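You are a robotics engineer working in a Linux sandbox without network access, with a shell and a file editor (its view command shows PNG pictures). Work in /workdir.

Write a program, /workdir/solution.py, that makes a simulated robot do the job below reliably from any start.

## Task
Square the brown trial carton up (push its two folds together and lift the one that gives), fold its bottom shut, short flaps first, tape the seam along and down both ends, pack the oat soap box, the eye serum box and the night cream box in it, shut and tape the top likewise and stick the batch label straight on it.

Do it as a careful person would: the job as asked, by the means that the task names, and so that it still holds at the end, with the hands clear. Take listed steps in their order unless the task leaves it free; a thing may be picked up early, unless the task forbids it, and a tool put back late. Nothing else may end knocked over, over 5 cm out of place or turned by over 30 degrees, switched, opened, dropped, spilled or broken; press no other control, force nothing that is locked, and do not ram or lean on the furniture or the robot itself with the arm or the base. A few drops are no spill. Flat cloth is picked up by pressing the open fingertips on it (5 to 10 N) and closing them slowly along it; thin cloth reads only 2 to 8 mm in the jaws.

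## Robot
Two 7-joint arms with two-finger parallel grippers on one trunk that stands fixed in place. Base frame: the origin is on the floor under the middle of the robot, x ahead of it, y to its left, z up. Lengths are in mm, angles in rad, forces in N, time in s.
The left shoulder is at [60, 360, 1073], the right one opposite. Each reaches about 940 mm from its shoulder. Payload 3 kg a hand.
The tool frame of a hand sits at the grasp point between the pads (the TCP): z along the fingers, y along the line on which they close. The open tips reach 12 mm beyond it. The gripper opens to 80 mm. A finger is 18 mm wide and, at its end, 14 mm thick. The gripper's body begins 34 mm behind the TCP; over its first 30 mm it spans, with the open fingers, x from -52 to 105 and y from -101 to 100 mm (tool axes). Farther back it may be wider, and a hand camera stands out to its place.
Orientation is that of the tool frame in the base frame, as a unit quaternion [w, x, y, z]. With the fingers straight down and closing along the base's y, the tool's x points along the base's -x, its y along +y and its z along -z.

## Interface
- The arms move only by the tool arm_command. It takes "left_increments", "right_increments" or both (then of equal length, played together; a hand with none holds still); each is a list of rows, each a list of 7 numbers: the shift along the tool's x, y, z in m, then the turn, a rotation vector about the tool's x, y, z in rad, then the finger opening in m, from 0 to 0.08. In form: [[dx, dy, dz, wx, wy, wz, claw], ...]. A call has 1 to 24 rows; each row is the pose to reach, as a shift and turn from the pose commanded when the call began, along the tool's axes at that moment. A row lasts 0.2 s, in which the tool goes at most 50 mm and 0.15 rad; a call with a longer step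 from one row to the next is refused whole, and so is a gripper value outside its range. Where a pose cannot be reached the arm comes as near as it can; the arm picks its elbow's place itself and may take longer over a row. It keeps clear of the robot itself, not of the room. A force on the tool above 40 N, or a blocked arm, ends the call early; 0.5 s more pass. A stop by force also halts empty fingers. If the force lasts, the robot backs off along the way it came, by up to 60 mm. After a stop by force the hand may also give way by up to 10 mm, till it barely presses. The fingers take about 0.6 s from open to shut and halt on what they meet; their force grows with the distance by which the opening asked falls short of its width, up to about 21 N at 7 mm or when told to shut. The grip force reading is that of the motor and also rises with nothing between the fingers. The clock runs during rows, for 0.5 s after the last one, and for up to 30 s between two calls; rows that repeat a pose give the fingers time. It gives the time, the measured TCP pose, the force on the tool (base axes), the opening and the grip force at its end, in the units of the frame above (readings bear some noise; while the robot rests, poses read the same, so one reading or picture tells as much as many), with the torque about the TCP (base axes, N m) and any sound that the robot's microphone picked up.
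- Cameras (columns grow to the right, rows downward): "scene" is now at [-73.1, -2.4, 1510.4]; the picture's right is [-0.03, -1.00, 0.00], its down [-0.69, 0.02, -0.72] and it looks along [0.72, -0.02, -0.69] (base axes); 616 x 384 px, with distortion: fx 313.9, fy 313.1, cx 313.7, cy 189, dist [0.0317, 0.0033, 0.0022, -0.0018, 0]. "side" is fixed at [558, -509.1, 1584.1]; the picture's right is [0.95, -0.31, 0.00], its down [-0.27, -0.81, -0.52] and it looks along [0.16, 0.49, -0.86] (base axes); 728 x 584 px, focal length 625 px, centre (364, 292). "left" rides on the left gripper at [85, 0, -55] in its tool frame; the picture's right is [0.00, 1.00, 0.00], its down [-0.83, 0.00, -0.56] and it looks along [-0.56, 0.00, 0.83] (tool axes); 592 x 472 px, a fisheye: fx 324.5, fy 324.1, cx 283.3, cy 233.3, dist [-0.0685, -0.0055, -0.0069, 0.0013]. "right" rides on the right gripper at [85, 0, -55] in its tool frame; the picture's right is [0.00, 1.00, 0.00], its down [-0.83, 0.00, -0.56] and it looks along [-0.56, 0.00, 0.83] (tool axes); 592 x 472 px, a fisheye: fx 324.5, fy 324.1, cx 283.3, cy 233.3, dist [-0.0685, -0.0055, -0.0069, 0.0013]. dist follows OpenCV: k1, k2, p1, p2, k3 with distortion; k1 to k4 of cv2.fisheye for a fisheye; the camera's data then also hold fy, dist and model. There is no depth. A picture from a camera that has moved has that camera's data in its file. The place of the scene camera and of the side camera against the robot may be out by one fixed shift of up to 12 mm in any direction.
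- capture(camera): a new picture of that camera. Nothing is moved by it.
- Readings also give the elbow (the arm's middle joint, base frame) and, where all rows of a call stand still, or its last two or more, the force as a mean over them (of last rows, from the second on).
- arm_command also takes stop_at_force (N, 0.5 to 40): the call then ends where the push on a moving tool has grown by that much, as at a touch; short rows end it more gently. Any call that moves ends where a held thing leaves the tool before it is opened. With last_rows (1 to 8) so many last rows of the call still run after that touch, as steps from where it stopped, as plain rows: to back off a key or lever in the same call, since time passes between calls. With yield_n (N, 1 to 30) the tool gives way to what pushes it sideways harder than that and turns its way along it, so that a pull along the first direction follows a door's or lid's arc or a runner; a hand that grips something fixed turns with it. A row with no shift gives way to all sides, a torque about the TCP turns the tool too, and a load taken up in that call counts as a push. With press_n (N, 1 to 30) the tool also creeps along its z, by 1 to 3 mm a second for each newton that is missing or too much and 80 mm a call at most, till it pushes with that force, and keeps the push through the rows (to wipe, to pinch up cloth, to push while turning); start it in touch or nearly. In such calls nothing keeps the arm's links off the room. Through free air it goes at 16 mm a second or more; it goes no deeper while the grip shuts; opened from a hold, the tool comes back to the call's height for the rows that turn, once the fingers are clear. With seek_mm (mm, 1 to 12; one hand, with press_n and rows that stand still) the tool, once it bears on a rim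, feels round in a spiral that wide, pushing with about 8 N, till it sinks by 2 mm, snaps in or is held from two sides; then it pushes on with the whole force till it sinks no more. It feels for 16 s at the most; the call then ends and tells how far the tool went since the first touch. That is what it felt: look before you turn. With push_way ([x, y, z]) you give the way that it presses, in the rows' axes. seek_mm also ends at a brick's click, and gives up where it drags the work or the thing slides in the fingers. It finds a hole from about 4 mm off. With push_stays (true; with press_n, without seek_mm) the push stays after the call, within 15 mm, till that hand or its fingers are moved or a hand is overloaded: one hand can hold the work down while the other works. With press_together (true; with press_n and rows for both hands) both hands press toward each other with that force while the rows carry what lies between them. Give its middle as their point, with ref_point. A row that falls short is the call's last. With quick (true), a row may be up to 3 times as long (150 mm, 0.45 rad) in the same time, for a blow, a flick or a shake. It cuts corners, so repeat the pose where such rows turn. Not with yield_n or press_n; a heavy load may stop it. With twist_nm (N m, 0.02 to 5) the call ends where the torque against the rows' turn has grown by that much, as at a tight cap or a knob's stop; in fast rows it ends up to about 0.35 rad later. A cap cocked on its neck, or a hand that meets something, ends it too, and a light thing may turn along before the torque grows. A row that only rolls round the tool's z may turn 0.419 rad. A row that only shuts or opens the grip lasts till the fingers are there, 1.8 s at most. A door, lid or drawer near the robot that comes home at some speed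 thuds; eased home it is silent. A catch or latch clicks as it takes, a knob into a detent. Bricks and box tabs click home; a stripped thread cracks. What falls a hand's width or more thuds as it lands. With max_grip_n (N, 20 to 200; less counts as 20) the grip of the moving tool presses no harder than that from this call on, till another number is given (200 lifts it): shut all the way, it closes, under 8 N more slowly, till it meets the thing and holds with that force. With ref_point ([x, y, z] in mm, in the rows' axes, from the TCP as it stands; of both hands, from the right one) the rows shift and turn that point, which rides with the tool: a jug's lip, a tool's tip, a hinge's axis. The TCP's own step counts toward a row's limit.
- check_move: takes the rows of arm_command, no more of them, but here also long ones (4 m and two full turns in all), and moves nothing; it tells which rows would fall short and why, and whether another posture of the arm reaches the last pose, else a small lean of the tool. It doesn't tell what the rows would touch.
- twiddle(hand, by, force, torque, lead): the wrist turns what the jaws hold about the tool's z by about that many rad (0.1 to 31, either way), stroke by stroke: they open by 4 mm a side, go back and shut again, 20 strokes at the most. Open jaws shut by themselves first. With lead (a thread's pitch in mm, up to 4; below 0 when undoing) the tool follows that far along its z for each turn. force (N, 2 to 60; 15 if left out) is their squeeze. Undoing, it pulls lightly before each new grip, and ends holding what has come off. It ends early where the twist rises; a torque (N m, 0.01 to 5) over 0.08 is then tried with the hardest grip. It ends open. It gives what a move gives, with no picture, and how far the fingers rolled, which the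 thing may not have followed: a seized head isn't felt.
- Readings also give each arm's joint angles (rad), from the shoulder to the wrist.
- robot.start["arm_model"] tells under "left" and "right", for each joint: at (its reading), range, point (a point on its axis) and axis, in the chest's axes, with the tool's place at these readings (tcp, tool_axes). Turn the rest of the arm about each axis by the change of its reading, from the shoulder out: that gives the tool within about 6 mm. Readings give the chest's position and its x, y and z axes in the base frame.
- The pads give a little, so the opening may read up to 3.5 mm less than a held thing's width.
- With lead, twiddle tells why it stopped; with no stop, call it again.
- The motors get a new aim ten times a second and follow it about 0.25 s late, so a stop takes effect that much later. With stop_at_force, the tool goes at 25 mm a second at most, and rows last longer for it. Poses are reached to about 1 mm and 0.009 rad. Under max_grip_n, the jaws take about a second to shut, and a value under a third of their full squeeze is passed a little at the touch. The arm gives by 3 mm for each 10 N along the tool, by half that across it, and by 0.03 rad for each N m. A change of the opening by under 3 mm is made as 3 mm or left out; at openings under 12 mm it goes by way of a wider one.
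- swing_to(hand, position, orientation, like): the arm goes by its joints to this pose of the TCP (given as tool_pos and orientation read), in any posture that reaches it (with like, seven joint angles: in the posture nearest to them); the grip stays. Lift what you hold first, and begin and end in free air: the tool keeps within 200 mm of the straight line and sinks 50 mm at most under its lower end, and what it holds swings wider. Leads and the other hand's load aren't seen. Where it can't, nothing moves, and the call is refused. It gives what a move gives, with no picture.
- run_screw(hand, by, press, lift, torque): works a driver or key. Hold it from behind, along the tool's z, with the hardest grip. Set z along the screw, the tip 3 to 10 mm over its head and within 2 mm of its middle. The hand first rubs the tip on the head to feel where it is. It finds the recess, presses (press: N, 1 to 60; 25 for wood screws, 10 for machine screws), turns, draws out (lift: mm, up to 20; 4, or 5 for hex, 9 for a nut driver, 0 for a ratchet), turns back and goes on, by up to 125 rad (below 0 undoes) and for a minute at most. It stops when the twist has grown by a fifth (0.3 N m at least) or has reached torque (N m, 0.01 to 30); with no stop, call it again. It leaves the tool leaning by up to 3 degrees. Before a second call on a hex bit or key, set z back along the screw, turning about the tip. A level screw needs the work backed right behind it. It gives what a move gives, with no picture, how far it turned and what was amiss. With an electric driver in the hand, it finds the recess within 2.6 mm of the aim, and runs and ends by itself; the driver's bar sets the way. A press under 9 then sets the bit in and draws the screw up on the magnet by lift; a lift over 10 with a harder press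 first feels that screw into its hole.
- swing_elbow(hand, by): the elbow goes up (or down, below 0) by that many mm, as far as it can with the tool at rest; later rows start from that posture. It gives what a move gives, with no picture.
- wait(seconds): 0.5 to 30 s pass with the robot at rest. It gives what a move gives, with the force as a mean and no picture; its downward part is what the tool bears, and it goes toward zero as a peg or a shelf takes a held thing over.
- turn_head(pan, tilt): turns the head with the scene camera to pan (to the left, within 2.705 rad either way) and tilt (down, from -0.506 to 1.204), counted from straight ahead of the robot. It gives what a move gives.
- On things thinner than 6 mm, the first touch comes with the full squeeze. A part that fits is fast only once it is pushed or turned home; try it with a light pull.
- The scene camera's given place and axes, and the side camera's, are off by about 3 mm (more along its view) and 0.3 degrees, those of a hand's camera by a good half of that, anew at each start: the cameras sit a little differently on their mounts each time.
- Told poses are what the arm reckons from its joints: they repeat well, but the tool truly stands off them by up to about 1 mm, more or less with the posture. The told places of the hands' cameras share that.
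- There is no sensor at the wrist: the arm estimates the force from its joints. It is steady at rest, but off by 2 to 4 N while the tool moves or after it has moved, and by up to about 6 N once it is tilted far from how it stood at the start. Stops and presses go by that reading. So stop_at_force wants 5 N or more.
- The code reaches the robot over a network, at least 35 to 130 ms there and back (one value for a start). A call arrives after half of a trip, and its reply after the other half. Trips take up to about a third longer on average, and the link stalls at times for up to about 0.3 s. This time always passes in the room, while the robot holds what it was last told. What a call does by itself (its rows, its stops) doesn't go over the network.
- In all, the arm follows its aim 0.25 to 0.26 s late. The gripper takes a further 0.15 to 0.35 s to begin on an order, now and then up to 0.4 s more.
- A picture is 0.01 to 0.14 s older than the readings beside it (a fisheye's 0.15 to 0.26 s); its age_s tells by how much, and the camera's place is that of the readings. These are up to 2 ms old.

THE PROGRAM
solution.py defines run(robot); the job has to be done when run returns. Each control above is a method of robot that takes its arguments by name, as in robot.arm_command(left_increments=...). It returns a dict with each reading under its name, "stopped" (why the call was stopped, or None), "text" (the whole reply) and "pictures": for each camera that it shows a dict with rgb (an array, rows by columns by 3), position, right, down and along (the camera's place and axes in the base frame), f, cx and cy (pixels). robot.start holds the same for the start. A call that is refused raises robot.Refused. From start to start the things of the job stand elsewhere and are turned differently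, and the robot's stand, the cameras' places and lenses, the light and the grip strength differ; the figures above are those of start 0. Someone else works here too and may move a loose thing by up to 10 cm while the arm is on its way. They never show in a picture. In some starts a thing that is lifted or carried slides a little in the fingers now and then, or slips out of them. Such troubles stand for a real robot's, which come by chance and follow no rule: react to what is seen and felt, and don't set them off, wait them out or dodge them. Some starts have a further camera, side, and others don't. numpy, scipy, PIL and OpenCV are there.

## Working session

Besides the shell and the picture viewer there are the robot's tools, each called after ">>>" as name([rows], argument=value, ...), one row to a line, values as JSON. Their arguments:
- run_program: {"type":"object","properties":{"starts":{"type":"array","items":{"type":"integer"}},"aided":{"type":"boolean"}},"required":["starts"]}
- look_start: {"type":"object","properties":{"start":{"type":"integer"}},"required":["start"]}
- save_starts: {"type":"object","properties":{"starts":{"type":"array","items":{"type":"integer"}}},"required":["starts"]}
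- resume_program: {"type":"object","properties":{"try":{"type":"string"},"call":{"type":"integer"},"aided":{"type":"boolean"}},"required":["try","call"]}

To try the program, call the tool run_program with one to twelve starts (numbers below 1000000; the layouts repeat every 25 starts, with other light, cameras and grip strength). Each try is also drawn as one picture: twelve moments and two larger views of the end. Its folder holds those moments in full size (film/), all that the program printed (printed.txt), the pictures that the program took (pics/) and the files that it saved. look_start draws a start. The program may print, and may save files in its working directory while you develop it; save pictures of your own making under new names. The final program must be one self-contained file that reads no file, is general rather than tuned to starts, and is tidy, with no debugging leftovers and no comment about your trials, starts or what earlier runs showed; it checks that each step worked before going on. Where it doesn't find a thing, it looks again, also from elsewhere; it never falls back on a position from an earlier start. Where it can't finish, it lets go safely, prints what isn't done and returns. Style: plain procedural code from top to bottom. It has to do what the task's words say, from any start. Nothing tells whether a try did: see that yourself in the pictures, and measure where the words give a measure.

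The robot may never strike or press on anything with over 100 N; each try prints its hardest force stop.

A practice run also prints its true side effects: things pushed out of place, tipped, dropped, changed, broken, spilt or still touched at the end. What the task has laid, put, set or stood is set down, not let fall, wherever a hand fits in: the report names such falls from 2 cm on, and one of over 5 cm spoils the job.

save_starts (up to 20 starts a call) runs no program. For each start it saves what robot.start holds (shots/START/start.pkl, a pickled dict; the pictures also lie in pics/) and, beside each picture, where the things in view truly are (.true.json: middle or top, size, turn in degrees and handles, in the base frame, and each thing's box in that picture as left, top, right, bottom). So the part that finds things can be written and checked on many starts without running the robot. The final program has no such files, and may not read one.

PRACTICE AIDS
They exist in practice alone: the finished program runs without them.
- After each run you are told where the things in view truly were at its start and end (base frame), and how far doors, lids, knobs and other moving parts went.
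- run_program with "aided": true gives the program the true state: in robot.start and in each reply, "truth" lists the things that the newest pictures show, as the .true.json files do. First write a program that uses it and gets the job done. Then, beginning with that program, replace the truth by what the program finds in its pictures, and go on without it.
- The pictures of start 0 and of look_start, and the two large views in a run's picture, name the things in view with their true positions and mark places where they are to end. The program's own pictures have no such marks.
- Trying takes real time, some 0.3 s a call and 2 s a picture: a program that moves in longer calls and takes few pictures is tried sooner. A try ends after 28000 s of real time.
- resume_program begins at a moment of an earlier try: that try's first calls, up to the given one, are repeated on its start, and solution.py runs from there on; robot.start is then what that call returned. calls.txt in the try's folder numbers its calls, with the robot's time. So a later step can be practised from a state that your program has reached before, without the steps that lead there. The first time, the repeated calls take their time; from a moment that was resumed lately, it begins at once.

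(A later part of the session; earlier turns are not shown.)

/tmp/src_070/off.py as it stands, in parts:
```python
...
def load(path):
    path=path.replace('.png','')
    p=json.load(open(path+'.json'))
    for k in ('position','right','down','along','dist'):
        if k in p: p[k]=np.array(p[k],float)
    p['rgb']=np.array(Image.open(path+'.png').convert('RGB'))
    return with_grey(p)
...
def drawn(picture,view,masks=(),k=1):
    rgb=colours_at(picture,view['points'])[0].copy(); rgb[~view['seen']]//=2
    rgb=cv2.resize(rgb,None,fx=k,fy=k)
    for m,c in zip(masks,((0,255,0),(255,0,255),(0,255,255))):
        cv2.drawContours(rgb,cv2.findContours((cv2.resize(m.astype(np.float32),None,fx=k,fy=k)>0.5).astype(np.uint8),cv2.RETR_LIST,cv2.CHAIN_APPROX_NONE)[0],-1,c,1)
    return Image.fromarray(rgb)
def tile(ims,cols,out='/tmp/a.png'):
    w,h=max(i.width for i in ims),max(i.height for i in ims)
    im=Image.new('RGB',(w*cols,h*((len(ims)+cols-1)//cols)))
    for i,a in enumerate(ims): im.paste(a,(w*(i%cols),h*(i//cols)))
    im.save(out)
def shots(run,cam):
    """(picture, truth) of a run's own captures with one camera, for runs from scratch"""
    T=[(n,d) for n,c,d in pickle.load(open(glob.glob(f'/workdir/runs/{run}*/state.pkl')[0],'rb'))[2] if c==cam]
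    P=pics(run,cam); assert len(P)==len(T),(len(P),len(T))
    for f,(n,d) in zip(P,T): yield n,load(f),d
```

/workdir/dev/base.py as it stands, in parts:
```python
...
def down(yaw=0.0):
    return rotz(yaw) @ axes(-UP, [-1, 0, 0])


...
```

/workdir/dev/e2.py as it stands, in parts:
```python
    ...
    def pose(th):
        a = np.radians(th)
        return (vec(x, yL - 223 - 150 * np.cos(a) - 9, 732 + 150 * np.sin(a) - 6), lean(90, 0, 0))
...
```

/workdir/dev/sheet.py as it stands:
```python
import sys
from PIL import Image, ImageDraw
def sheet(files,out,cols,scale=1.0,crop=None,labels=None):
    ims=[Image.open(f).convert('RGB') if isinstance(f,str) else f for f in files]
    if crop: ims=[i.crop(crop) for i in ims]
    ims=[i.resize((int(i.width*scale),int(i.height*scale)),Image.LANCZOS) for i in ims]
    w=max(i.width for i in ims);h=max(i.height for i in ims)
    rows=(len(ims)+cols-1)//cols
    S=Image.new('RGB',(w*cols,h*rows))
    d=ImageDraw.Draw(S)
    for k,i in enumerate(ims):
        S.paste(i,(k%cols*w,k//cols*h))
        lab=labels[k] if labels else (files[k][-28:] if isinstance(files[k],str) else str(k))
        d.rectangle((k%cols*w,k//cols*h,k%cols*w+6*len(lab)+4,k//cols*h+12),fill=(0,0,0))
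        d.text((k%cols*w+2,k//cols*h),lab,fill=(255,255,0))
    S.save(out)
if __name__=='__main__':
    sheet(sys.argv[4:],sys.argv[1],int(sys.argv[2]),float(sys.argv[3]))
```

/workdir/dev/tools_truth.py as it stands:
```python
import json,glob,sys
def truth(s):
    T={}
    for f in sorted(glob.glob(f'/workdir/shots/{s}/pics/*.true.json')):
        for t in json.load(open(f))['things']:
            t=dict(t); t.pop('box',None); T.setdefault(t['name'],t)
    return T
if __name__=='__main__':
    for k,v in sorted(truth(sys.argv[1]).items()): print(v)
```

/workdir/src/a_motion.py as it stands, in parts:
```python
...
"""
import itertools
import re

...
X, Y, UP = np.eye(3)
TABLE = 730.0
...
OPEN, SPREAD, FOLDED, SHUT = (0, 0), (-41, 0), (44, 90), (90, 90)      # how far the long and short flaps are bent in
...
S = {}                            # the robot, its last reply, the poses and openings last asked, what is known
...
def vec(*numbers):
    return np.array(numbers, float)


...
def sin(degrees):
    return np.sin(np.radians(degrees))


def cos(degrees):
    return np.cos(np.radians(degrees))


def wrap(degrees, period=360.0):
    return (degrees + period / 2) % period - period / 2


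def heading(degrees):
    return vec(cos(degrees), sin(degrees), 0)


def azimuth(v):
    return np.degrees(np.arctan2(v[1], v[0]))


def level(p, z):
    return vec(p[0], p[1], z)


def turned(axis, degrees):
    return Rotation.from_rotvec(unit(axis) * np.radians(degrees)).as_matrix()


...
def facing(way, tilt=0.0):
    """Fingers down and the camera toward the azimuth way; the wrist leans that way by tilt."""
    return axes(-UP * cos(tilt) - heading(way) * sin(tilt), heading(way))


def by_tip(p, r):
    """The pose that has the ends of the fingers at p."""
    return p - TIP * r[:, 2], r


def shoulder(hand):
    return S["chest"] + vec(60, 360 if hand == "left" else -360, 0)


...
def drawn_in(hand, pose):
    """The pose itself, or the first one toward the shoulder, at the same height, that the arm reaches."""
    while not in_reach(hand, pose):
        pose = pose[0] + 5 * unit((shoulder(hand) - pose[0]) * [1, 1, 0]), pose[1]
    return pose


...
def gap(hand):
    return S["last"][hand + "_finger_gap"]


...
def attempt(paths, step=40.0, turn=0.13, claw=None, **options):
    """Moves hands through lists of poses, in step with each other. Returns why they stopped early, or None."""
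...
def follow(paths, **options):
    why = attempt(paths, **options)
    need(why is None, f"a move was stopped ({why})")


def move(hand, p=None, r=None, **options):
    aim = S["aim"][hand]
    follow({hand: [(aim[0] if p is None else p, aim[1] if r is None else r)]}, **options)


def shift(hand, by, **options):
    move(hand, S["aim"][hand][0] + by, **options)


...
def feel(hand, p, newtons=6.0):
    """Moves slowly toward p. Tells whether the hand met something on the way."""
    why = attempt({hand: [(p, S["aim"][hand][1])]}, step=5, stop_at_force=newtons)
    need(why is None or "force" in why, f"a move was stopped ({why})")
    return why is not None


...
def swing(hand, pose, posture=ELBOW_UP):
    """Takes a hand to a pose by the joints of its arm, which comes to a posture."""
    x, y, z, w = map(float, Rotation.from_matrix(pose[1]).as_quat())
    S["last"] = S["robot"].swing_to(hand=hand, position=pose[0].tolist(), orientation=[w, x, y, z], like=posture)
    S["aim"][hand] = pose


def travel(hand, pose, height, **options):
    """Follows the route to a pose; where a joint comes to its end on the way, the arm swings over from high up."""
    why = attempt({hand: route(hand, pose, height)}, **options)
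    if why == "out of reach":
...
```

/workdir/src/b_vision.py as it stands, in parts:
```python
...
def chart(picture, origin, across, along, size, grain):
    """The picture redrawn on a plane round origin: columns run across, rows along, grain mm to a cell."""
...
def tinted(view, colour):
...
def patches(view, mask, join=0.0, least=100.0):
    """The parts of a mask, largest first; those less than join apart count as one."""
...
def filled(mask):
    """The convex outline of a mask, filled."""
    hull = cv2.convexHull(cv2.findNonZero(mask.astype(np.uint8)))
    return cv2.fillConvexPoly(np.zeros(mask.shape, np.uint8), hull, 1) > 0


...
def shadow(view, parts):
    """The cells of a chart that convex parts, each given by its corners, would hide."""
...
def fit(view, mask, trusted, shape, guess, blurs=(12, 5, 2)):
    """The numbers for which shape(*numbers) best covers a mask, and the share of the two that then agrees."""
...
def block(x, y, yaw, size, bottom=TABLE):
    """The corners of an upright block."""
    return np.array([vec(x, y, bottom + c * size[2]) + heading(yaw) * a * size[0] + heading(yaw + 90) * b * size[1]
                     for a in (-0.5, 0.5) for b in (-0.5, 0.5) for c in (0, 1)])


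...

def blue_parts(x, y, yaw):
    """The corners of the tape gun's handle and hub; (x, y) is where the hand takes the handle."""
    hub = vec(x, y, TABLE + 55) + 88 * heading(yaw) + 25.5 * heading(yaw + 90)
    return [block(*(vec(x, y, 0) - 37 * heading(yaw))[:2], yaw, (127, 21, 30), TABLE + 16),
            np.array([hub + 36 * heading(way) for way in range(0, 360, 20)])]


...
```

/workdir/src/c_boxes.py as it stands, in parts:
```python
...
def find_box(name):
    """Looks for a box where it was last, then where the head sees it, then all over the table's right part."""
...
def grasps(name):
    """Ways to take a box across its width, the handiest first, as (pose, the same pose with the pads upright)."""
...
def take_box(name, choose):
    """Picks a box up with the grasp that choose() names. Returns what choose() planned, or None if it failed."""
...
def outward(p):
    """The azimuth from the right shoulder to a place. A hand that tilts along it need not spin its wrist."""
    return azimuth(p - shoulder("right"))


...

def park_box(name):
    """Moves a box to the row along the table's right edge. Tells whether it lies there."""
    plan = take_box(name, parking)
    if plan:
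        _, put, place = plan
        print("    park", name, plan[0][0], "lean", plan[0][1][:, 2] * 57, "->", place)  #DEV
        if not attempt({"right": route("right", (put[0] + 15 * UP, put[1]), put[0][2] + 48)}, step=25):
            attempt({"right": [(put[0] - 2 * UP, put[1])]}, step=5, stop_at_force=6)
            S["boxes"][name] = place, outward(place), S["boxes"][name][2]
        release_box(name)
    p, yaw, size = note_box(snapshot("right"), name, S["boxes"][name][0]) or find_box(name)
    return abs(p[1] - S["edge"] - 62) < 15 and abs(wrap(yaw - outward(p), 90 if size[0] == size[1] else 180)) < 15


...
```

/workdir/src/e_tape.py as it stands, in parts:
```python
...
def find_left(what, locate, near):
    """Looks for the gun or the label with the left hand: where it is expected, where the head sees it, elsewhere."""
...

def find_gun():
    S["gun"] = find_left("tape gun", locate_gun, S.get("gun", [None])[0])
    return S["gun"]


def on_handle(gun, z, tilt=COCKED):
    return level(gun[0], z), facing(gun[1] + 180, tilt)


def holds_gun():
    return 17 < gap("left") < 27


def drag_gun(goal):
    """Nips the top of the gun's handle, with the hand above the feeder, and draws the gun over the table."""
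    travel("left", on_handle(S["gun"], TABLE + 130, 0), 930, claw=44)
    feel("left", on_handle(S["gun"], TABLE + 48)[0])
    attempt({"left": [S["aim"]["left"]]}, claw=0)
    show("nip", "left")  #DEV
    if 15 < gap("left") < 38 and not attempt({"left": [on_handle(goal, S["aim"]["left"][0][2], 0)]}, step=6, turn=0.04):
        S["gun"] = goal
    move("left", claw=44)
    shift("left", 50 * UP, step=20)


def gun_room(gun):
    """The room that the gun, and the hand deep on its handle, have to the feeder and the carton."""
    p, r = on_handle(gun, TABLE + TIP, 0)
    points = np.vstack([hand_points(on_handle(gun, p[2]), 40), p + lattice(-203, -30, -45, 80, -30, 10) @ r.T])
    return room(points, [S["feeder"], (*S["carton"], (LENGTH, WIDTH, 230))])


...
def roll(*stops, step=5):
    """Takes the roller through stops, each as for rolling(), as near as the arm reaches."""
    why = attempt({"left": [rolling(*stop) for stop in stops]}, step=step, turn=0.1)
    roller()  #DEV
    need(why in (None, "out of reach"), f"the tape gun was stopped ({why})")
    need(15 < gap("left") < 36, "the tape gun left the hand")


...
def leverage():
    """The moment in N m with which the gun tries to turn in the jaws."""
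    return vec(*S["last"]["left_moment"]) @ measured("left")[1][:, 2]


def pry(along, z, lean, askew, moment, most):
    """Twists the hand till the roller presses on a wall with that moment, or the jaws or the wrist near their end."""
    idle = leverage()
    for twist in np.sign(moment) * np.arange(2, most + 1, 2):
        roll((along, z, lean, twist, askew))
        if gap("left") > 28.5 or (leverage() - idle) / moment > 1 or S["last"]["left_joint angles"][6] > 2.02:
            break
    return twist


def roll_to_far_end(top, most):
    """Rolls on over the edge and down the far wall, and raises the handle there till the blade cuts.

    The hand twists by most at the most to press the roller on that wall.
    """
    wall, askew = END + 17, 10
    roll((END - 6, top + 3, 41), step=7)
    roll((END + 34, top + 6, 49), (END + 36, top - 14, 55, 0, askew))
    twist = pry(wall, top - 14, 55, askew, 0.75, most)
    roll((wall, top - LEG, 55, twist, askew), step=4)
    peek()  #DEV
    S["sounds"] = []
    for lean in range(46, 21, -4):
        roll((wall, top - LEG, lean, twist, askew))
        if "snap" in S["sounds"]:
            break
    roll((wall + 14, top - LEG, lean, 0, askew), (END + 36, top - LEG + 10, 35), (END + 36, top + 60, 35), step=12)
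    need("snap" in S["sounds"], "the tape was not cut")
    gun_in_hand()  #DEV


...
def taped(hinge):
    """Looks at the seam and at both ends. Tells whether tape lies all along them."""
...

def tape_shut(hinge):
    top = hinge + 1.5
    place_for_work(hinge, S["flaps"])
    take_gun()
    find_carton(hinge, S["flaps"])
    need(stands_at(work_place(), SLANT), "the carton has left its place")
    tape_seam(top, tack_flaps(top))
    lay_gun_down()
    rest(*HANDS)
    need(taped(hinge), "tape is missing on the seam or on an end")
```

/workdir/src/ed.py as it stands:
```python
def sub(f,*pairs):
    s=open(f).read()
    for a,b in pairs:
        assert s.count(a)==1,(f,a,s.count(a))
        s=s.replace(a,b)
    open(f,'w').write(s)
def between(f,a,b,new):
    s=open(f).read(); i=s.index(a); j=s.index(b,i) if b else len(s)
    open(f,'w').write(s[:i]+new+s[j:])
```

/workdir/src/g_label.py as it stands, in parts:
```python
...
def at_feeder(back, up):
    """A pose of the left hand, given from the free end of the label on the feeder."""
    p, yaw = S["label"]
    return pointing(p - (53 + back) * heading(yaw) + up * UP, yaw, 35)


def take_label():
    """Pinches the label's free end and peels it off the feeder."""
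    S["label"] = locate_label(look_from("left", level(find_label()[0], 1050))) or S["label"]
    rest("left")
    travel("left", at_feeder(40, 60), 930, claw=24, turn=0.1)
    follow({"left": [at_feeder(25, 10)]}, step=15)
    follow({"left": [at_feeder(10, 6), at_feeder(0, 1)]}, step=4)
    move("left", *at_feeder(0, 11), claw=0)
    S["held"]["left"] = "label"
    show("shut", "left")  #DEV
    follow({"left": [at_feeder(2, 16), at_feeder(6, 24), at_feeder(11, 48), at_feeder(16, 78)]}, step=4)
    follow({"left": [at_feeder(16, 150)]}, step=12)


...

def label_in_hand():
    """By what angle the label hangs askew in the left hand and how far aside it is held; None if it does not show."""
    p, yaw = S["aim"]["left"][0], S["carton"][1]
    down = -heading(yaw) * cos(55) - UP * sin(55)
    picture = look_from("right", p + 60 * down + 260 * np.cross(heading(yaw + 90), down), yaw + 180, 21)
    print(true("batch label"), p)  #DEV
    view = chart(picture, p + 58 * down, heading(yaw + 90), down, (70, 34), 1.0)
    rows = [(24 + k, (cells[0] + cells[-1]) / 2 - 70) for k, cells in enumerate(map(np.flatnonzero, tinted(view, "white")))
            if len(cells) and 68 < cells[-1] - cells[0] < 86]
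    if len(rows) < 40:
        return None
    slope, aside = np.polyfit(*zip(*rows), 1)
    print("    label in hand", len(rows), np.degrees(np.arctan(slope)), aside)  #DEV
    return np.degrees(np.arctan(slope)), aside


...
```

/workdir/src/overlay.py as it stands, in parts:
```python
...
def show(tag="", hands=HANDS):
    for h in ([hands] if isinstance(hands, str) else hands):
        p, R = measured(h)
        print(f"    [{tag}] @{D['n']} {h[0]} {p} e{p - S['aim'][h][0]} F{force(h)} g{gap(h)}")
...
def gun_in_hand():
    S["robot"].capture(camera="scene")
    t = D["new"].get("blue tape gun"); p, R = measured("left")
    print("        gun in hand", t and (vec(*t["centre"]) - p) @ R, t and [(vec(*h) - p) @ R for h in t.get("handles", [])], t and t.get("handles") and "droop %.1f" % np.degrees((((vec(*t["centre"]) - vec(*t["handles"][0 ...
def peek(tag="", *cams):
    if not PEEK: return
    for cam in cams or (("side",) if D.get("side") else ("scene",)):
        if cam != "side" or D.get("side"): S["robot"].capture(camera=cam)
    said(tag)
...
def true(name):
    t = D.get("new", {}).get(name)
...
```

View /tmp/a.png

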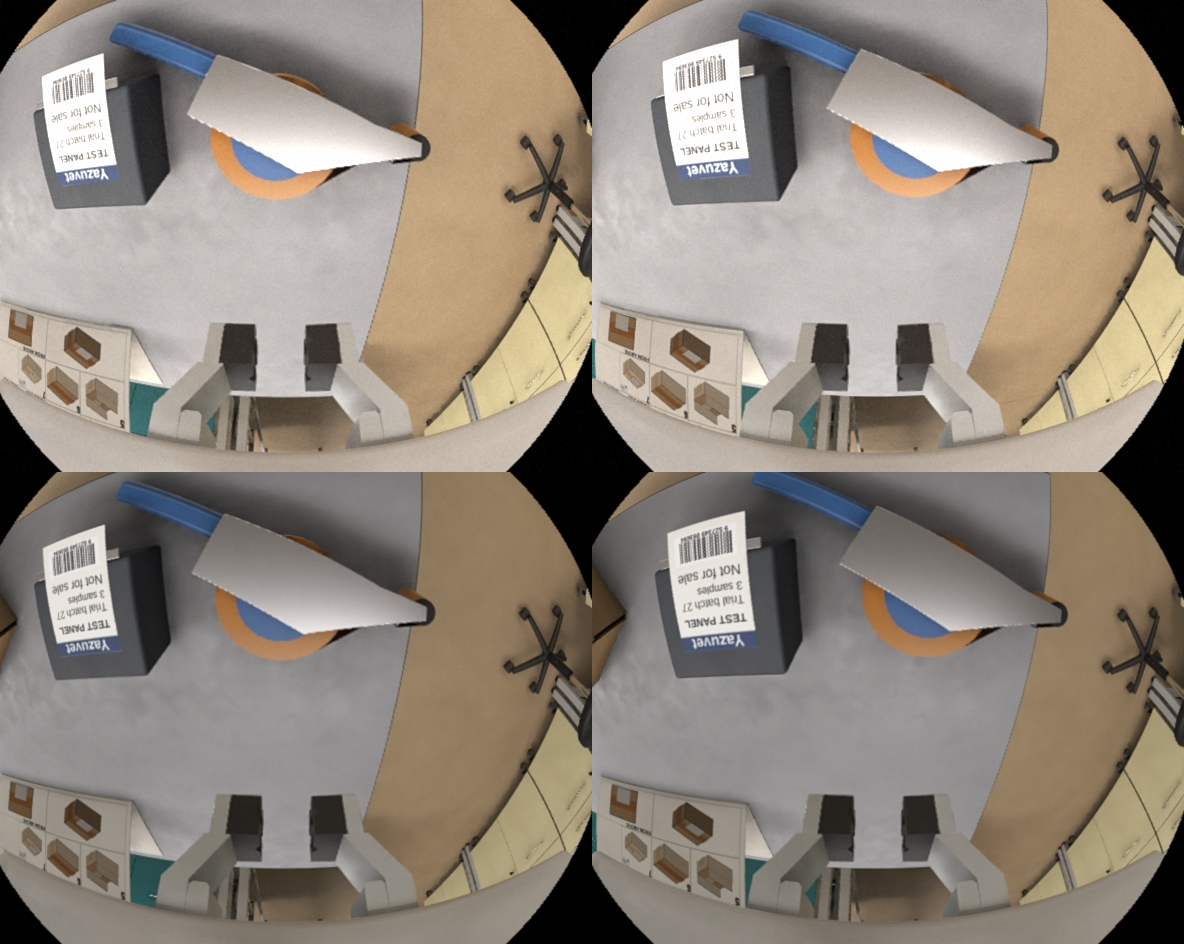

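```bash
cd /workdir/src; cat > /tmp/e1.py <<'E'
exec(open('/workdir/src/ed.py').read())
sub('a_motion.py',('''    x, y, z, w = map(float, Rotation.from_matrix(pose[1]).as_quat())
    S["last"] = S["robot"].swing_to(hand=hand, position=pose[0].tolist(), orientation=[w, x, y, z], like=posture)
    S["aim"][hand] = pose
''','''    x, y, z, w = map(float, Rotation.from_matrix(pose[1]).as_quat())
    for p in pose[0] + [0 * UP, 25 * UP, 50 * UP]:
        with contextlib.suppress(S["robot"].Refused):
            S["last"] = S["robot"].swing_to(hand=hand, position=p.tolist(), orientation=[w, x, y, z], like=posture)
            S["aim"][hand] = p, pose[1]
            return
    raise RuntimeError("the arm finds no way to swing over")
'''),('import itertools\n','import contextlib\nimport itertools\n'))
sub('g_label.py',('''    move("left", *at_feeder(0, 11), claw=0)
''','''    attempt({"left": [at_feeder(0, 15)]}, claw=0)
'''),('[at_feeder(2, 16), at_feeder(6, 24)','[at_feeder(2, 18), at_feeder(6, 24)'))
between('e_tape.py','def pry(','def roll_to_far_end','''def pry(along, z, lean, askew, moment, most):
    """Twists the hand till the roller presses on a wall with that moment. Returns the twist.

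    It ends early where the carton gives way instead of the jaws, or where the jaws or the wrist near their end.
    """
    idle, share = leverage(), 0.0
    for twist in np.sign(moment) * np.arange(2, most + 1, 2):
        before, shut = share, gap("left")
        roll((along, z, lean, twist, askew))
        share = (leverage() - idle) / moment
        gives_way = before > max(share, 0.6) and gap("left") < shut + 0.35
        if share > 1 or gives_way or gap("left") > 28.5 or S["last"]["left_joint angles"][6] > 2.02:
            break
    return twist


''')
sub('c_boxes.py',('''def park_box(name):
    """Moves a box to the row along the table's right edge. Tells whether it lies there."""
    plan = take_box(name, parking)
''','''def pull_box(name):
    """Presses the fingertips on a box and draws it toward the shoulder."""
    p, yaw, size = S["boxes"][name]
    top, r = by_tip(p + UP * (size[2] + 6), facing(outward(p), -40))
    travel("right", drawn_in("right", (top + 50 * UP, r)), S["clear"], claw=0)
    if feel("right", top - 8 * UP):
        attempt({"right": [(S["aim"]["right"][0] - 80 * heading(outward(p)), r)]}, step=8)
        S["boxes"][name] = p - 80 * heading(outward(p)), yaw, size
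    shift("right", 90 * UP, step=20)


def park_box(name):
    """Moves a box to the row along the table's right edge. Tells whether it lies there."""
    if not grasps(name) and np.linalg.norm((S["boxes"][name][0] - shoulder("right"))[:2]) > 760:
        pull_box(name)
        find_box(name)
    plan = take_box(name, parking)
'''))
between('b_vision.py','def blue_parts','def label_in','''def gun_handle(x, y, yaw, bottom):
    """The corners of the tape gun's handle; (x, y) is where the hand takes it."""
    return block(*(vec(x, y, 0) - 37 * heading(yaw))[:2], yaw, (127, 21, 30), bottom)


def handle_and_hub(x, y, yaw):
    hub = vec(x, y, TABLE + 55) + 88 * heading(yaw) + 25.5 * heading(yaw + 90)
    return [gun_handle(x, y, yaw, TABLE + 16), np.array([hub + 36 * heading(way) for way in range(0, 360, 20)])]


def locate_gun(picture):
    """Where the tape gun's handle is to be taken, its azimuth toward the roll and whether it is overturned; or None.

    The blue hub shows to the left of the blue handle's line; of an overturned gun, a part of it shows to the right.
    """
    view = chart(picture, vec(750, S["edge"] + 900, TABLE + 50), X, Y, (260, 380), 1.25)
    parts = [filled(part) for part in patches(view, tinted(view, "blue"), 4, 400)[:5]]
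    for hub, handle in itertools.permutations(parts, 2):
        p, q = view["points"][hub].mean(0), view["points"][handle].mean(0)
        _, (a, b), slant = cv2.minAreaRect(cv2.findNonZero(handle.astype(np.uint8)))
        aside = wrap(azimuth(p - q) - slant - 90 * (a < b), 180)
        if max(a, b) > 1.6 * min(a, b) and 100 < np.linalg.norm(p - q) < 175 and abs(aside) < 32:
            yaw, overturned = azimuth(p - q) - aside, aside < -8
            guess = *(q + 40 * heading(yaw))[:2], yaw
            if overturned:
                bare = view["seen"] & ((view["points"] - q) @ heading(yaw) < 30)
                (x, y, yaw), share = fit(view, handle, bare, lambda *at: [gun_handle(*at, TABLE + 6)], guess, (5, 2))
            else:
                (x, y, yaw), share = fit(view, hub | handle, view["seen"], handle_and_hub, guess, (5, 2))
            print("    gun", vec(x, y, yaw), round(share, 2), overturned, true("blue tape gun"))  #DEV
            if share > (0.75 if overturned else 0.6):
                return vec(x, y, TABLE), yaw, overturned
    return None


''')
E
cp -r /workdir/src /workdir/src_089; python3 /tmp/e1.py; cat > /tmp/v.py <<'E'
exec(open('/workdir/src/off.py').read())
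import re
for folder in sorted(glob.glob('/workdir/runs/089_*')):
    run=folder.split('/')[-1]
    log=open(folder+'/log.txt').read()
    S['front'],S['edge']=map(float,re.search(r'table (\S+) (\S+)',log).groups())
    out=[]
    T=[(n,c,d) for n,c,d in pickle.load(open(folder+'/state.pkl','rb'))[2]]
    for cam in ('left','scene'):
        P=[x for x in sorted(glob.glob(f'{folder}/pics/*{cam}.png'),key=lambda x:int(x.split('/')[-1].split('_')[0])) if '/000_' not in x]
        for f,(n,c,d) in zip(P,[t for t in T if t[1]==cam]):
            t=d.get('blue tape gun')
            if cam=='scene' and (not t or t['centre'][2]>800): continue
            g=locate_gun(load(f))
            if g is None:
                if t: out.append(f"{cam[0]}{n}:none")
                continue
            if not t: out.append(f"{cam[0]}{n}:FALSE"); continue
            h=vec(*t['handles'][0]); e=(g[0]-h)@turned(UP,g[1])
            out.append(f"{cam[0]}{n}:{'O' if g[2] else 'u'}{'O' if t['tilt']>90 else 'u'}({e[0]:.0f},{e[1]:.0f},{wrap(g[1]-t['yaw']):.0f})")
    print(run,' '.join(out))
E
python3 /tmp/v.py
```

```text
Traceback (most recent call last):
  File "/tmp/v.py", line 6, in <module>
    S['front'],S['edge']=map(float,re.search(r'table (\S+) (\S+)',log).groups())
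    ^^^^^^^^^^^^^^^^^^^^
ValueError: could not convert string to float: '@0'
```

```bash
cd /workdir/src; sed -i "s/r'table (\\\\S+) (\\\\S+)'/r'   table (\\\\S+) (\\\\S+)'/" /tmp/v.py; python3 /tmp/v.py
```

```text
089_start0 l61:FALSE l188:uu(43,-1,1) l194:uu(43,-1,1) l203:uu(44,-1,1) l481:uu(43,-1,1) l484:uu(44,-1,1) l594:uu(44,-1,1) l598:uu(43,-1,1) l665:uu(44,-1,1) l674:uu(44,-1,1) s5:uu(40,-15,1) s58:uu(40,-14,1) s185:uu(40,-14,1) s191:uu(40,-15,1) s211:none s492:none
089_start101 l61:FALSE l69:FALSE l77:FALSE l203:uu(38,-1,1) l209:uu(39,-0,1) l218:uu(40,-1,0) l491:uu(38,-2,1) l494:uu(40,-0,1) l601:uu(38,-2,1) l605:uu(42,0,0) l672:uu(39,-0,0) l681:uu(39,-0,1) s226:none s502:none
089_start104 
089_start105 l61:FALSE l187:uu(39,2,1) l193:uu(39,2,1) l202:uu(39,1,1) l513:uu(39,1,0) l516:uu(39,2,0) l614:uu(40,2,0) l618:uu(45,-1,0) l636:uu(40,2,0) l640:uu(45,-0,0) l708:uu(39,2,0) l717:uu(39,2,1) s5:uu(28,10,1) s58:uu(28,10,1) s184:uu(28,10,1) s190:uu(28,10,1) s210:none s524:none
089_start203 l61:FALSE l188:uu(44,-1,1) l194:uu(44,-1,1) l203:uu(44,0,0) l296:uu(45,-2,0) l299:uu(44,-0,-0) l567:uu(45,-1,0) l570:uu(43,0,-0) l670:uu(45,-1,1) l674:uu(46,-2,1) l692:uu(44,-1,1) l696:uu(46,-1,1) l764:uu(44,0,1) l773:uu(44,0,1) s211:none s307:none s578:none
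089_start207 l70:FALSE l196:uu(39,-2,1) l202:uu(38,1,0) l211:uu(38,0,1) l474:uu(39,-3,1) l477:uu(38,0,1) l576:uu(39,-3,1) l580:uu(42,-2,1) l647:uu(39,0,0) l656:uu(39,0,1) s219:none s485:none
089_start208 l61:FALSE l203:uu(40,-0,1) l209:uu(41,1,1) l218:uu(41,0,1) l497:uu(41,-1,0) l500:uu(41,-0,0) l598:uu(41,0,0) l602:uu(46,3,1) l669:uu(42,1,0) l678:uu(41,0,0) s5:uu(22,-4,1) s58:uu(22,-4,1) s200:uu(22,-4,1) s206:uu(22,-4,1) s226:none s508:none
089_start209 l61:FALSE l72:FALSE l187:uu(40,-2,1) l193:uu(41,-1,1) l202:uu(41,-1,0) l495:uu(41,-2,0) l498:uu(42,-1,0) l597:uu(42,-1,1) l601:uu(41,2,1) l667:uu(42,-0,1) l676:uu(41,-0,1) s210:none s506:none
089_start210 l72:FALSE l80:FALSE l206:uu(43,-1,0) l212:uu(43,0,0) l221:uu(44,1,1) l288:OO(-77,47,177) l291:OO(45,-1,-1) l297:OO(45,-1,-0) l300:OO(44,-2,-1) l303:OO(-73,54,-178) l306:OO(44,-1,-0) l321:OO(-78,41,175) l324:OO(45,-2,-1) l330:OO(44,-1,-1) l333:OO(44,-1,-1) l336:OO(-73,53,-179) l339:OO(44,-2,-0) s229:none s294:OO(44,0,1) s327:OO(44,0,1)
089_start211 l61:FALSE l69:FALSE l195:uu(43,0,1) l201:uu(43,0,1) l210:uu(43,1,0) l476:uu(43,0,1) l479:uu(43,1,1) l579:uu(43,-1,1) l583:uu(46,2,1) l650:uu(43,1,1) l659:uu(43,0,0) s218:none s487:none
089_start215 l61:FALSE l187:uu(42,-1,0) l193:uu(43,2,0) l202:uu(43,2,1) l474:uu(43,-2,0) l477:uu(43,2,-0) l580:uu(42,-2,1) l584:uu(44,-4,1) l651:uu(43,3,0) l660:uu(43,2,1) s5:uu(48,11,1) s58:uu(48,10,1) s184:uu(48,11,1) s190:uu(48,11,1) s210:none s485:none
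089_start216 l61:FALSE l188:uu(44,-1,1) l194:uu(44,-0,1) l203:uu(45,1,1) l274:OO(-79,47,178) l277:OO(46,-5,-1) l283:OO(45,-2,0) l286:OO(45,-3,-1) l289:OO(-74,53,-178) l292:OO(46,-0,1) l307:OO(-77,50,-180) l310:OO(48,-3,0) l316:OO(81,-6,2) l319:OO(45,-4,0) l322:OO(-73,56,-176) l325:OO(-81,45,176) s5:uu(53,-2,1) s58:uu(53,-2,1) s185:uu(53,-2,1) s191:uu(53,-2,1) s211:none s280:OO(46,-9,-0) s313:OO(46,-11,-1)
```

```bash
cd /workdir/src; cat > /tmp/v2.py <<'E'
exec(open('/workdir/src/off.py').read())
ims=[]
for run,ns,fe in (('089_start210',(288,303,72),(547,-416)),('089_start216',(316,325,61),(559,-521))):
    S['front'],S['edge']=fe
    for n,p,d in shots(run,'left'):
        if n in ns:
            view = chart(p, vec(750, S["edge"] + 900, TABLE + 50), X, Y, (260, 380), 1.25)
            m=tinted(view,'blue'); g=locate_gun(p)
            ims.append(drawn(p,view,[m, shadow(view,[gun_handle(*g[0][:2],g[1],TABLE+6)]), tinted(view,'brown')]))
tile(ims,3)
E
python3 /tmp/v2.py
```

```text
(no output)
```

View /tmp/a.png

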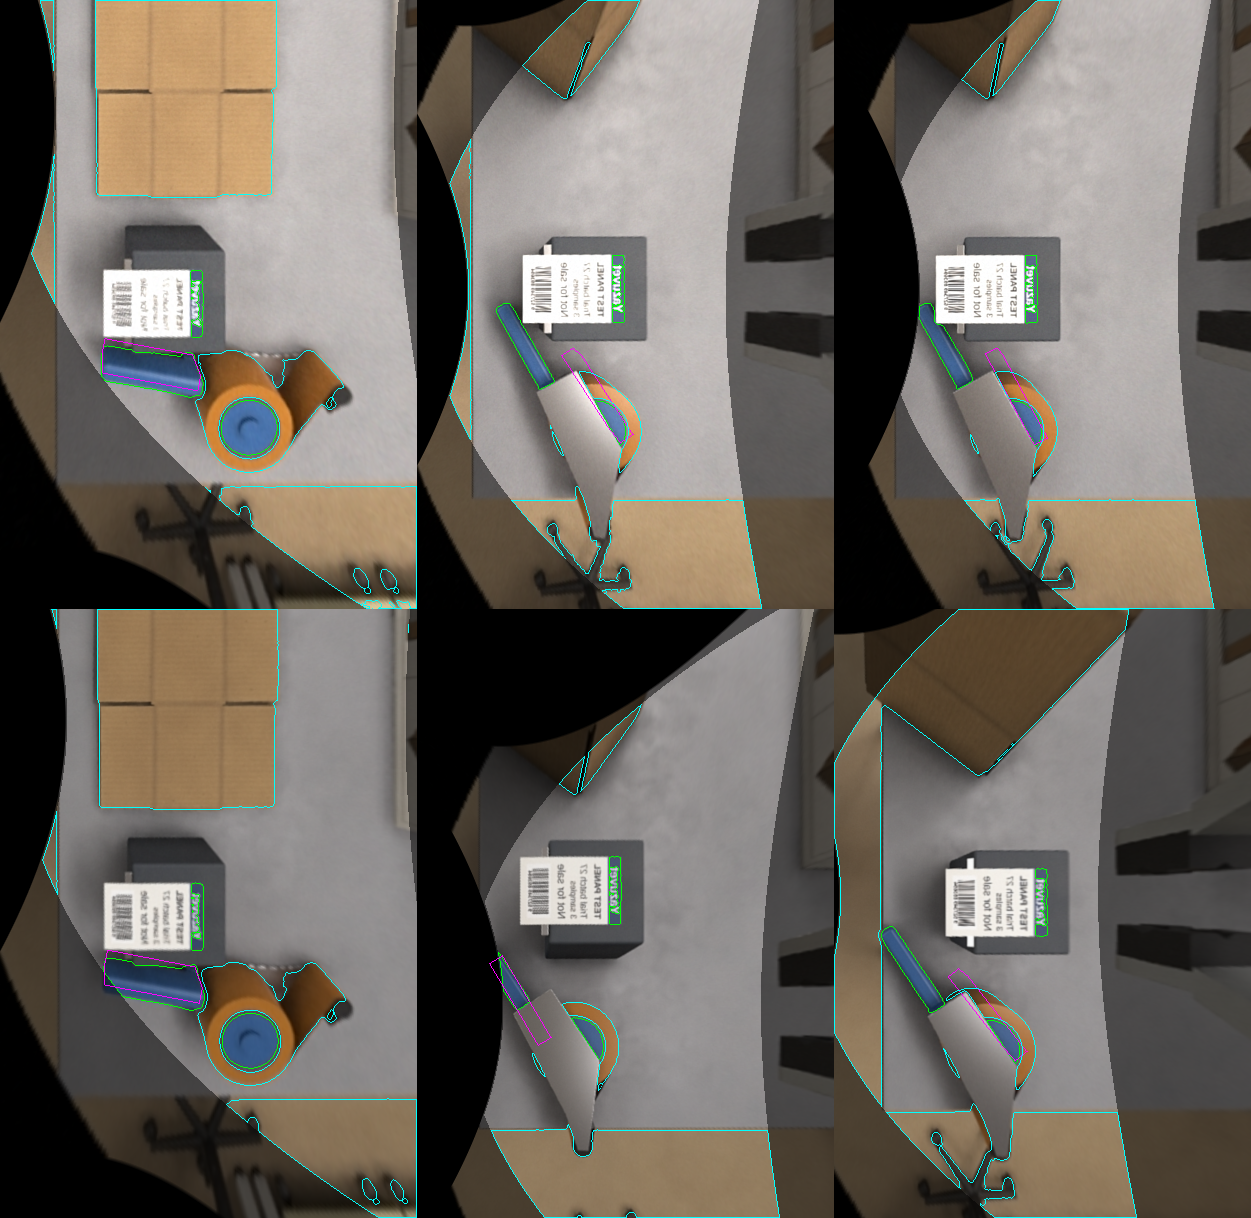

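```bash
cd /workdir/src; cat > /tmp/e2.py <<'E'
exec(open('/workdir/src/ed.py').read())
sub('b_vision.py',('''        if max(a, b) > 1.6 * min(a, b) and 100''','''        if max(a, b) > max(1.6 * min(a, b), 90 / view["grain"]) and 100'''))
between('e_tape.py','def find_gun','def on_handle','''def find_gun():
    """Finds the tape gun, and turns it back over where it has fallen on its back."""
    for _ in range(7):
        p, yaw, overturned = find_left("tape gun", locate_gun, S.get("gun", [None])[0])
        S["gun"] = p, yaw
        if not overturned:
            return p, yaw
        free = S["feeder"][0] + vec(-50, 170, 0), 25.0
        if np.linalg.norm(p - free[0]) < 20 and abs(wrap(yaw - free[1])) < 8:
            turn_gun_over()
        else:
            drag_gun(free, vec(22, -11, 62), 56)
    raise RuntimeError("the tape gun could not be turned back over")


''')
between('e_tape.py','def drag_gun','def gun_room','''def drag_gun(goal, offset=48 * UP, width=22.0):
    """Nips the top of the gun, with the hand above the feeder, and draws it over the table.

    By default it nips the handle; offset and width give another part, from the handle's grasp point on the table.
    """
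    def nip(gun, up):
        return gun[0] + turned(UP, gun[1]) @ offset + up * UP, facing(gun[1] + 180)
    travel("left", nip(S["gun"], 82), 930, claw=width + 22)
    feel("left", nip(S["gun"], 0)[0])
    held_up = S["aim"]["left"][0][2] - nip(goal, 0)[0][2]
    attempt({"left": [S["aim"]["left"]]}, claw=0)
    show("nip", "left")  #DEV
    if -7 < gap("left") - width < 16 and not attempt({"left": [nip(goal, held_up)]}, step=6, turn=0.04):
        S["gun"] = goal
    move("left", claw=width + 22)
    shift("left", 50 * UP, step=20)


def turn_gun_over():
    """Lifts the overturned gun by the end of its handle till it hangs, turns it about and lays it down again.

    The hand lifts it leaning and then straightens, so that the gun hangs with its nose trailing when it comes down.
    """
    p, yaw = S["gun"]
    ahead = heading(yaw)
    end, r = p - 82 * ahead + 22 * UP, facing(yaw, -40)
    travel("left", (end + 70 * UP, r), 930, claw=44)
    feel("left", end)
    attempt({"left": [S["aim"]["left"]]}, claw=0)
    show("end", "left"); peek()  #DEV
    if holds_gun():
        foot = level(end + 290 * ahead, TABLE + 31)
        follow({"left": [(end + 60 * UP, r), (level(end + 40 * ahead, 940), r), (level(end + 170 * ahead, 1070), r)]}, step=10)
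        gun_in_hand(); peek()  #DEV
        follow({"left": [(level(end + 230 * ahead, 1070), facing(yaw))]}, step=15, turn=0.08)
        gun_in_hand(); peek()  #DEV
        follow({"left": [(level(end + 230 * ahead, 1070), facing(yaw + more)) for more in (90, 180)]}, turn=0.08)
        gun_in_hand(); peek()  #DEV
        for rise in range(80, -1, -20):  #DEV
            follow({"left": [(foot - 300 * cos(rise) * ahead + 258 * sin(rise) * UP, facing(yaw + 180)) for rise in (rise + 10, rise) if rise < 85]}, step=8)  #DEV
            show("lay", "left"); gun_in_hand(); peek()  #DEV
    move("left", claw=44)
    shift("left", 80 * UP, step=20)


''')
sub('e_tape.py',('''def tape_shut(hinge):
    top = hinge + 1.5
''','''def tape_shut(hinge):
    if S["flaps"] == SHUT and taped(hinge):
        return
    top = hinge + 1.5
'''))
E
python3 /tmp/e2.py; python3 /tmp/v.py | grep "21[06]"; cat trace.txt; ./mk.py dev 'STRICT=True; find_label(); print(find_gun()); peek()' 089_start210 'take_gun#1'
```

```text
089_start105 l61:FALSE l187:uu(39,2,1) l193:uu(39,2,1) l202:uu(39,1,1) l513:uu(39,1,0) l516:uu(39,2,0) l614:uu(40,2,0) l618:uu(45,-1,0) l636:uu(40,2,0) l640:uu(45,-0,0) l708:uu(39,2,0) l717:uu(39,2,1) s5:uu(28,10,1) s58:uu(28,10,1) s184:uu(28,10,1) s190:uu(28,10,1) s210:none s524:none
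089_start209 l61:FALSE l187:uu(40,-2,1) l193:uu(41,-1,1) l202:uu(41,-1,0) l495:uu(41,-2,0) l498:uu(42,-1,0) l597:uu(42,-1,1) l601:uu(41,2,1) l667:uu(42,-0,1) l676:uu(41,-0,1) s210:none s506:none
089_start210 l72:FALSE l80:FALSE l206:uu(43,-1,0) l212:uu(43,0,0) l221:uu(44,1,1) l288:OO(43,-1,0) l291:OO(45,-1,-1) l297:OO(45,-1,-0) l300:OO(44,-2,-1) l303:OO(44,-0,1) l306:OO(44,-1,-0) l321:OO(43,-1,1) l324:OO(45,-2,-1) l330:OO(44,-1,-1) l333:OO(44,-1,-1) l336:OO(42,-0,0) l339:OO(44,-2,-0) s229:none s294:OO(44,0,1) s327:OO(44,0,1)
089_start211 l61:FALSE l69:FALSE l195:uu(43,0,1) l201:uu(43,0,1) l210:uu(43,1,0) l476:uu(43,0,1) l479:uu(43,1,1) l579:uu(43,-1,1) l583:uu(46,2,1) l650:uu(43,1,1) l659:uu(43,0,0) s218:none s487:none
089_start215 l61:FALSE l187:uu(42,-1,0) l193:uu(43,2,0) l202:uu(43,2,1) l474:uu(43,-2,0) l477:uu(43,2,-0) l580:uu(42,-2,1) l584:uu(44,-4,1) l651:uu(43,3,0) l660:uu(43,2,1) s5:uu(48,11,1) s58:uu(48,10,1) s184:uu(48,11,1) s190:uu(48,11,1) s210:none s485:none
089_start216 l61:FALSE l188:uu(44,-1,1) l194:uu(44,-0,1) l203:uu(45,1,1) l274:OO(45,-2,-0) l277:OO(46,-5,-1) l283:OO(45,-2,0) l286:OO(45,-3,-1) l289:OO(54,-2,1) l292:OO(46,-0,1) l307:OO(45,-1,0) l310:OO(48,-3,0) l316:none l319:OO(45,-4,0) l322:none l325:OO(47,-2,1) s5:uu(53,-2,1) s58:uu(53,-2,1) s185:uu(53,-2,1) s191:uu(53,-2,1) s211:none s280:OO(46,-9,-0) s313:OO(46,-11,-1)
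fetch_carton pop_open bend_square tumble slide_by_flap slide_by_ends take_gun tack_flaps tape_seam lay_gun_down take_box stow
resume 089_start210 call 285
```

>>> resume_program(try="089_start210", call=285, aided=true)

```text
start 210: the program ran to its end; ended at 660 s after 21 calls; force stops 0; side effects: tc gun is still touched; picture: runs/091_start210/film.png
truly, at the start (base frame, mm): oat soap box middle [820.0, -60.0, 745.0], turned -92.0 degrees; brown trial carton inside top [690.0, 255.0, 808.0], turned -90.0 degrees; eye serum box middle [759.0, -195.0, 747.0], turned -42.0 degrees; night cream box middle [643.0, -265.0, 750.0], turned -14.0 degrees; batch label middle [675.0, 465.0, 805.0], turned -90.0 degrees; brown trial carton left bottom flap middle [650.0, 290.0, 738.0], turned to 0.0 degrees (shut 90.0, open 0.0); label feeder middle [701.0, 465.0, 767.0], turned -90.0 degrees; brown trial carton front bottom flap middle [646.0, 255.0, 732.0], turned to 0.0 degrees (shut 90.0, open 0.0); brown trial carton left wall middle [735.0, 290.0, 738.0], turned to 2.0 degrees (shut 90.0, open 0.0); brown trial carton left top flap middle [820.0, 290.0, 738.0], turned to 0.0 degrees (shut 90.0, open 0.0); brown trial carton back bottom flap middle [646.0, 105.0, 741.0], turned to 0.0 degrees (shut 90.0, open 0.0); brown trial carton front top flap middle [824.0, 255.0, 732.0], turned to 0.0 degrees (shut 90.0, open 0.0); brown trial carton back wall middle [735.0, 105.0, 741.0], turned to 178.0 degrees (shut 90.0, open 0.0); brown trial carton right bottom flap middle [650.0, 70.0, 734.0], turned to -0.0 degrees (shut 90.0, open 0.0); blue tape gun middle [764.0, 619.0, 759.0], turned 10.0 degrees; brown trial carton right wall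 middle [735.0, 70.0, 734.0], turned to 2.0 degrees (shut 90.0, open 0.0)
truly, at the end (base frame, mm): brown trial carton middle [607.0, 116.0, 856.0], turned -140.0 degrees; oat soap box middle [611.0, -352.0, 745.0], turned -180.0 degrees; brown trial carton inside top [656.0, 57.0, 901.0], turned -140.0 degrees; eye serum box middle [813.0, -354.0, 747.0], turned -179.0 degrees; night cream box middle [701.0, -354.0, 750.0], turned -90.0 degrees; batch label middle [675.0, 465.0, 805.0], turned -90.0 degrees; blue tape gun middle [673.0, 481.0, 985.0], turned 0.0 degrees; label feeder middle [701.0, 465.0, 767.0], turned -90.0 degrees; brown trial carton front bottom flap middle [632.0, 87.0, 907.0], turned to 90.2 degrees (shut 90.0, open 0.0); brown trial carton right bottom flap middle [599.0, 8.0, 903.0], turned to 90.1 degrees (shut 90.0, open 0.0); brown trial carton back bottom flap middle [678.0, 25.0, 907.0], turned to 90.3 degrees (shut 90.0, open 0.0); brown trial carton left bottom flap middle [711.0, 103.0, 903.0], turned to 90.1 degrees (shut 90.0, open 0.0); brown trial carton right wall middle [569.0, -16.0, 856.0], turned to 88.6 degrees (shut 90.0, open 0.0); brown trial carton left wall middle [741.0, 127.0, 856.0], turned to 88.6 degrees (shut 90.0, open 0.0); brown trial carton back wall middle [703.0, -5.0, 856.0], turned to 91.4 degrees (shut 90.0, open 0.0); brown trial carton front top flap middle [607.0, 116.0, 768.0], turned to 0.1 degrees (shut 90.0, open 0.0)
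truly, parts that move: brown trial carton left bottom flap turns from 90 (shut) to 0 (open) degrees: 0 at the start, 0 to 90.1 on the way, 90.1 at the end; brown trial carton front bottom flap turns from 90 (shut) to 0 (open) degrees: 0 at the start, 0 to 90.2 on the way, 90.2 at the end; brown trial carton left wall turns from 90 (shut) to 0 (open) degrees: 2 at the start, 2 to 88.6 on the way, 88.6 at the end; brown trial carton left top flap turns from 90 (shut) to 0 (open) degrees: 0 at the start, 0 to 0 on the way, 0 at the end; brown trial carton back bottom flap turns from 90 (shut) to 0 (open) degrees: 0 at the start, 0 to 90.3 on the way, 90.3 at the end; brown trial carton front top flap turns from 90 (shut) to 0 (open) degrees: 0 at the start, 0 to 0.1 on the way, 0.1 at the end; brown trial carton back wall turns from 90 (shut) to 0 (open) degrees: 178 at the start, 91.4 to 178 on the way, 91.4 at the end; brown trial carton right bottom flap turns from 90 (shut) to 0 (open) degrees: -0 at the start, -0 to 90.1 on the way, 90.1 at the end

END @306 t=660.0 real=33
```

```bash
cd /workdir; cat runs/091_start210/log.txt | cut -c1-250; cat runs/091_start210/joints.txt | cut -c1-90
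```

```text
    white [671.4 468.2  -0.4] 0.93 ([675.0, 465.0, 805.0], -90.0, 0)
DEV EXC 306   File "<string>", line 1, in <module>
  File "solution.py", line 1229, in find_label
    S["label"] = find_left("batch label", locate_label, S.get("label", [None])[0])
                 ~~~~~~~~~^^^^^^^^^^^^^^^^^^^^^^^^^^^^^^^^^^^^^^^^^^^^^^^^^^^^^^^^
  File "solution.py", line 1225, in find_left
    raise RuntimeError(f"the {what} was not found")
RuntimeError: the batch label was not found

END @306 t=660.0 real=33
286 arm_command [676.4 465.8 979.3] [ -8  19  -2 107   1  54 -10] [ 237  388 1346] | [ 592
287 wait [676.3 465.8 979.5] [ -8  19  -2 107   1  54 -10] [ 237  388 1346] | [ 592.7   56
289 arm_command [ 520.1  429.6 1079.6] [ -7 -14  -1 133   0  61  -8] [  61  362 1400] | [ 
290 swing_to [ 520.4  429.6 1079.6] [ -7 -14  -1 133   0  61  -8] [  61  362 1400] | [ 592
292 arm_command [678.6 468.  979.2] [ -8  19  -2 107   1  54 -10] [ 238  388 1345] | [ 592
293 wait [678.4 467.9 979.4] [ -8  19  -2 107   1  54 -10] [ 238  388 1345] | [ 592.7   56
295 arm_command [720.2 604.1 979.5] [-17  32  -5  86   3  62 -22] [ 287  434 1296] | [ 592
296 wait [720.3 603.8 979.8] [-17  32  -5  86   3  62 -22] [ 287  434 1296] | [ 592.7   56
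298 arm_command [619.7 603.9 979.8] [-18  16  -6 111   2  53 -25] [ 216  419 1354] | [ 592
299 wait [620.1 603.8 979.7] [-18  16  -6 111   2  53 -25] [ 216  419 1353] | [ 592.7   56
301 arm_command [720.1 464.1 979.8] [ -8  26  -1  96   1  58 -10] [ 269  390 1322] | [ 592
302 wait [719.8 464.2 979.3] [ -8  26  -1  97   1  58 -10] [ 269  390 1322] | [ 592.7   56
304 arm_command [620.1 464.1 979.9] [ -8  10  -2 120   1  50 -11] [ 193  383 1371] | [ 592
305 wait [620.  464.  979.5] [ -8  10  -2 120   1  50 -11] [ 193  383 1371] | [ 592.8   56
```

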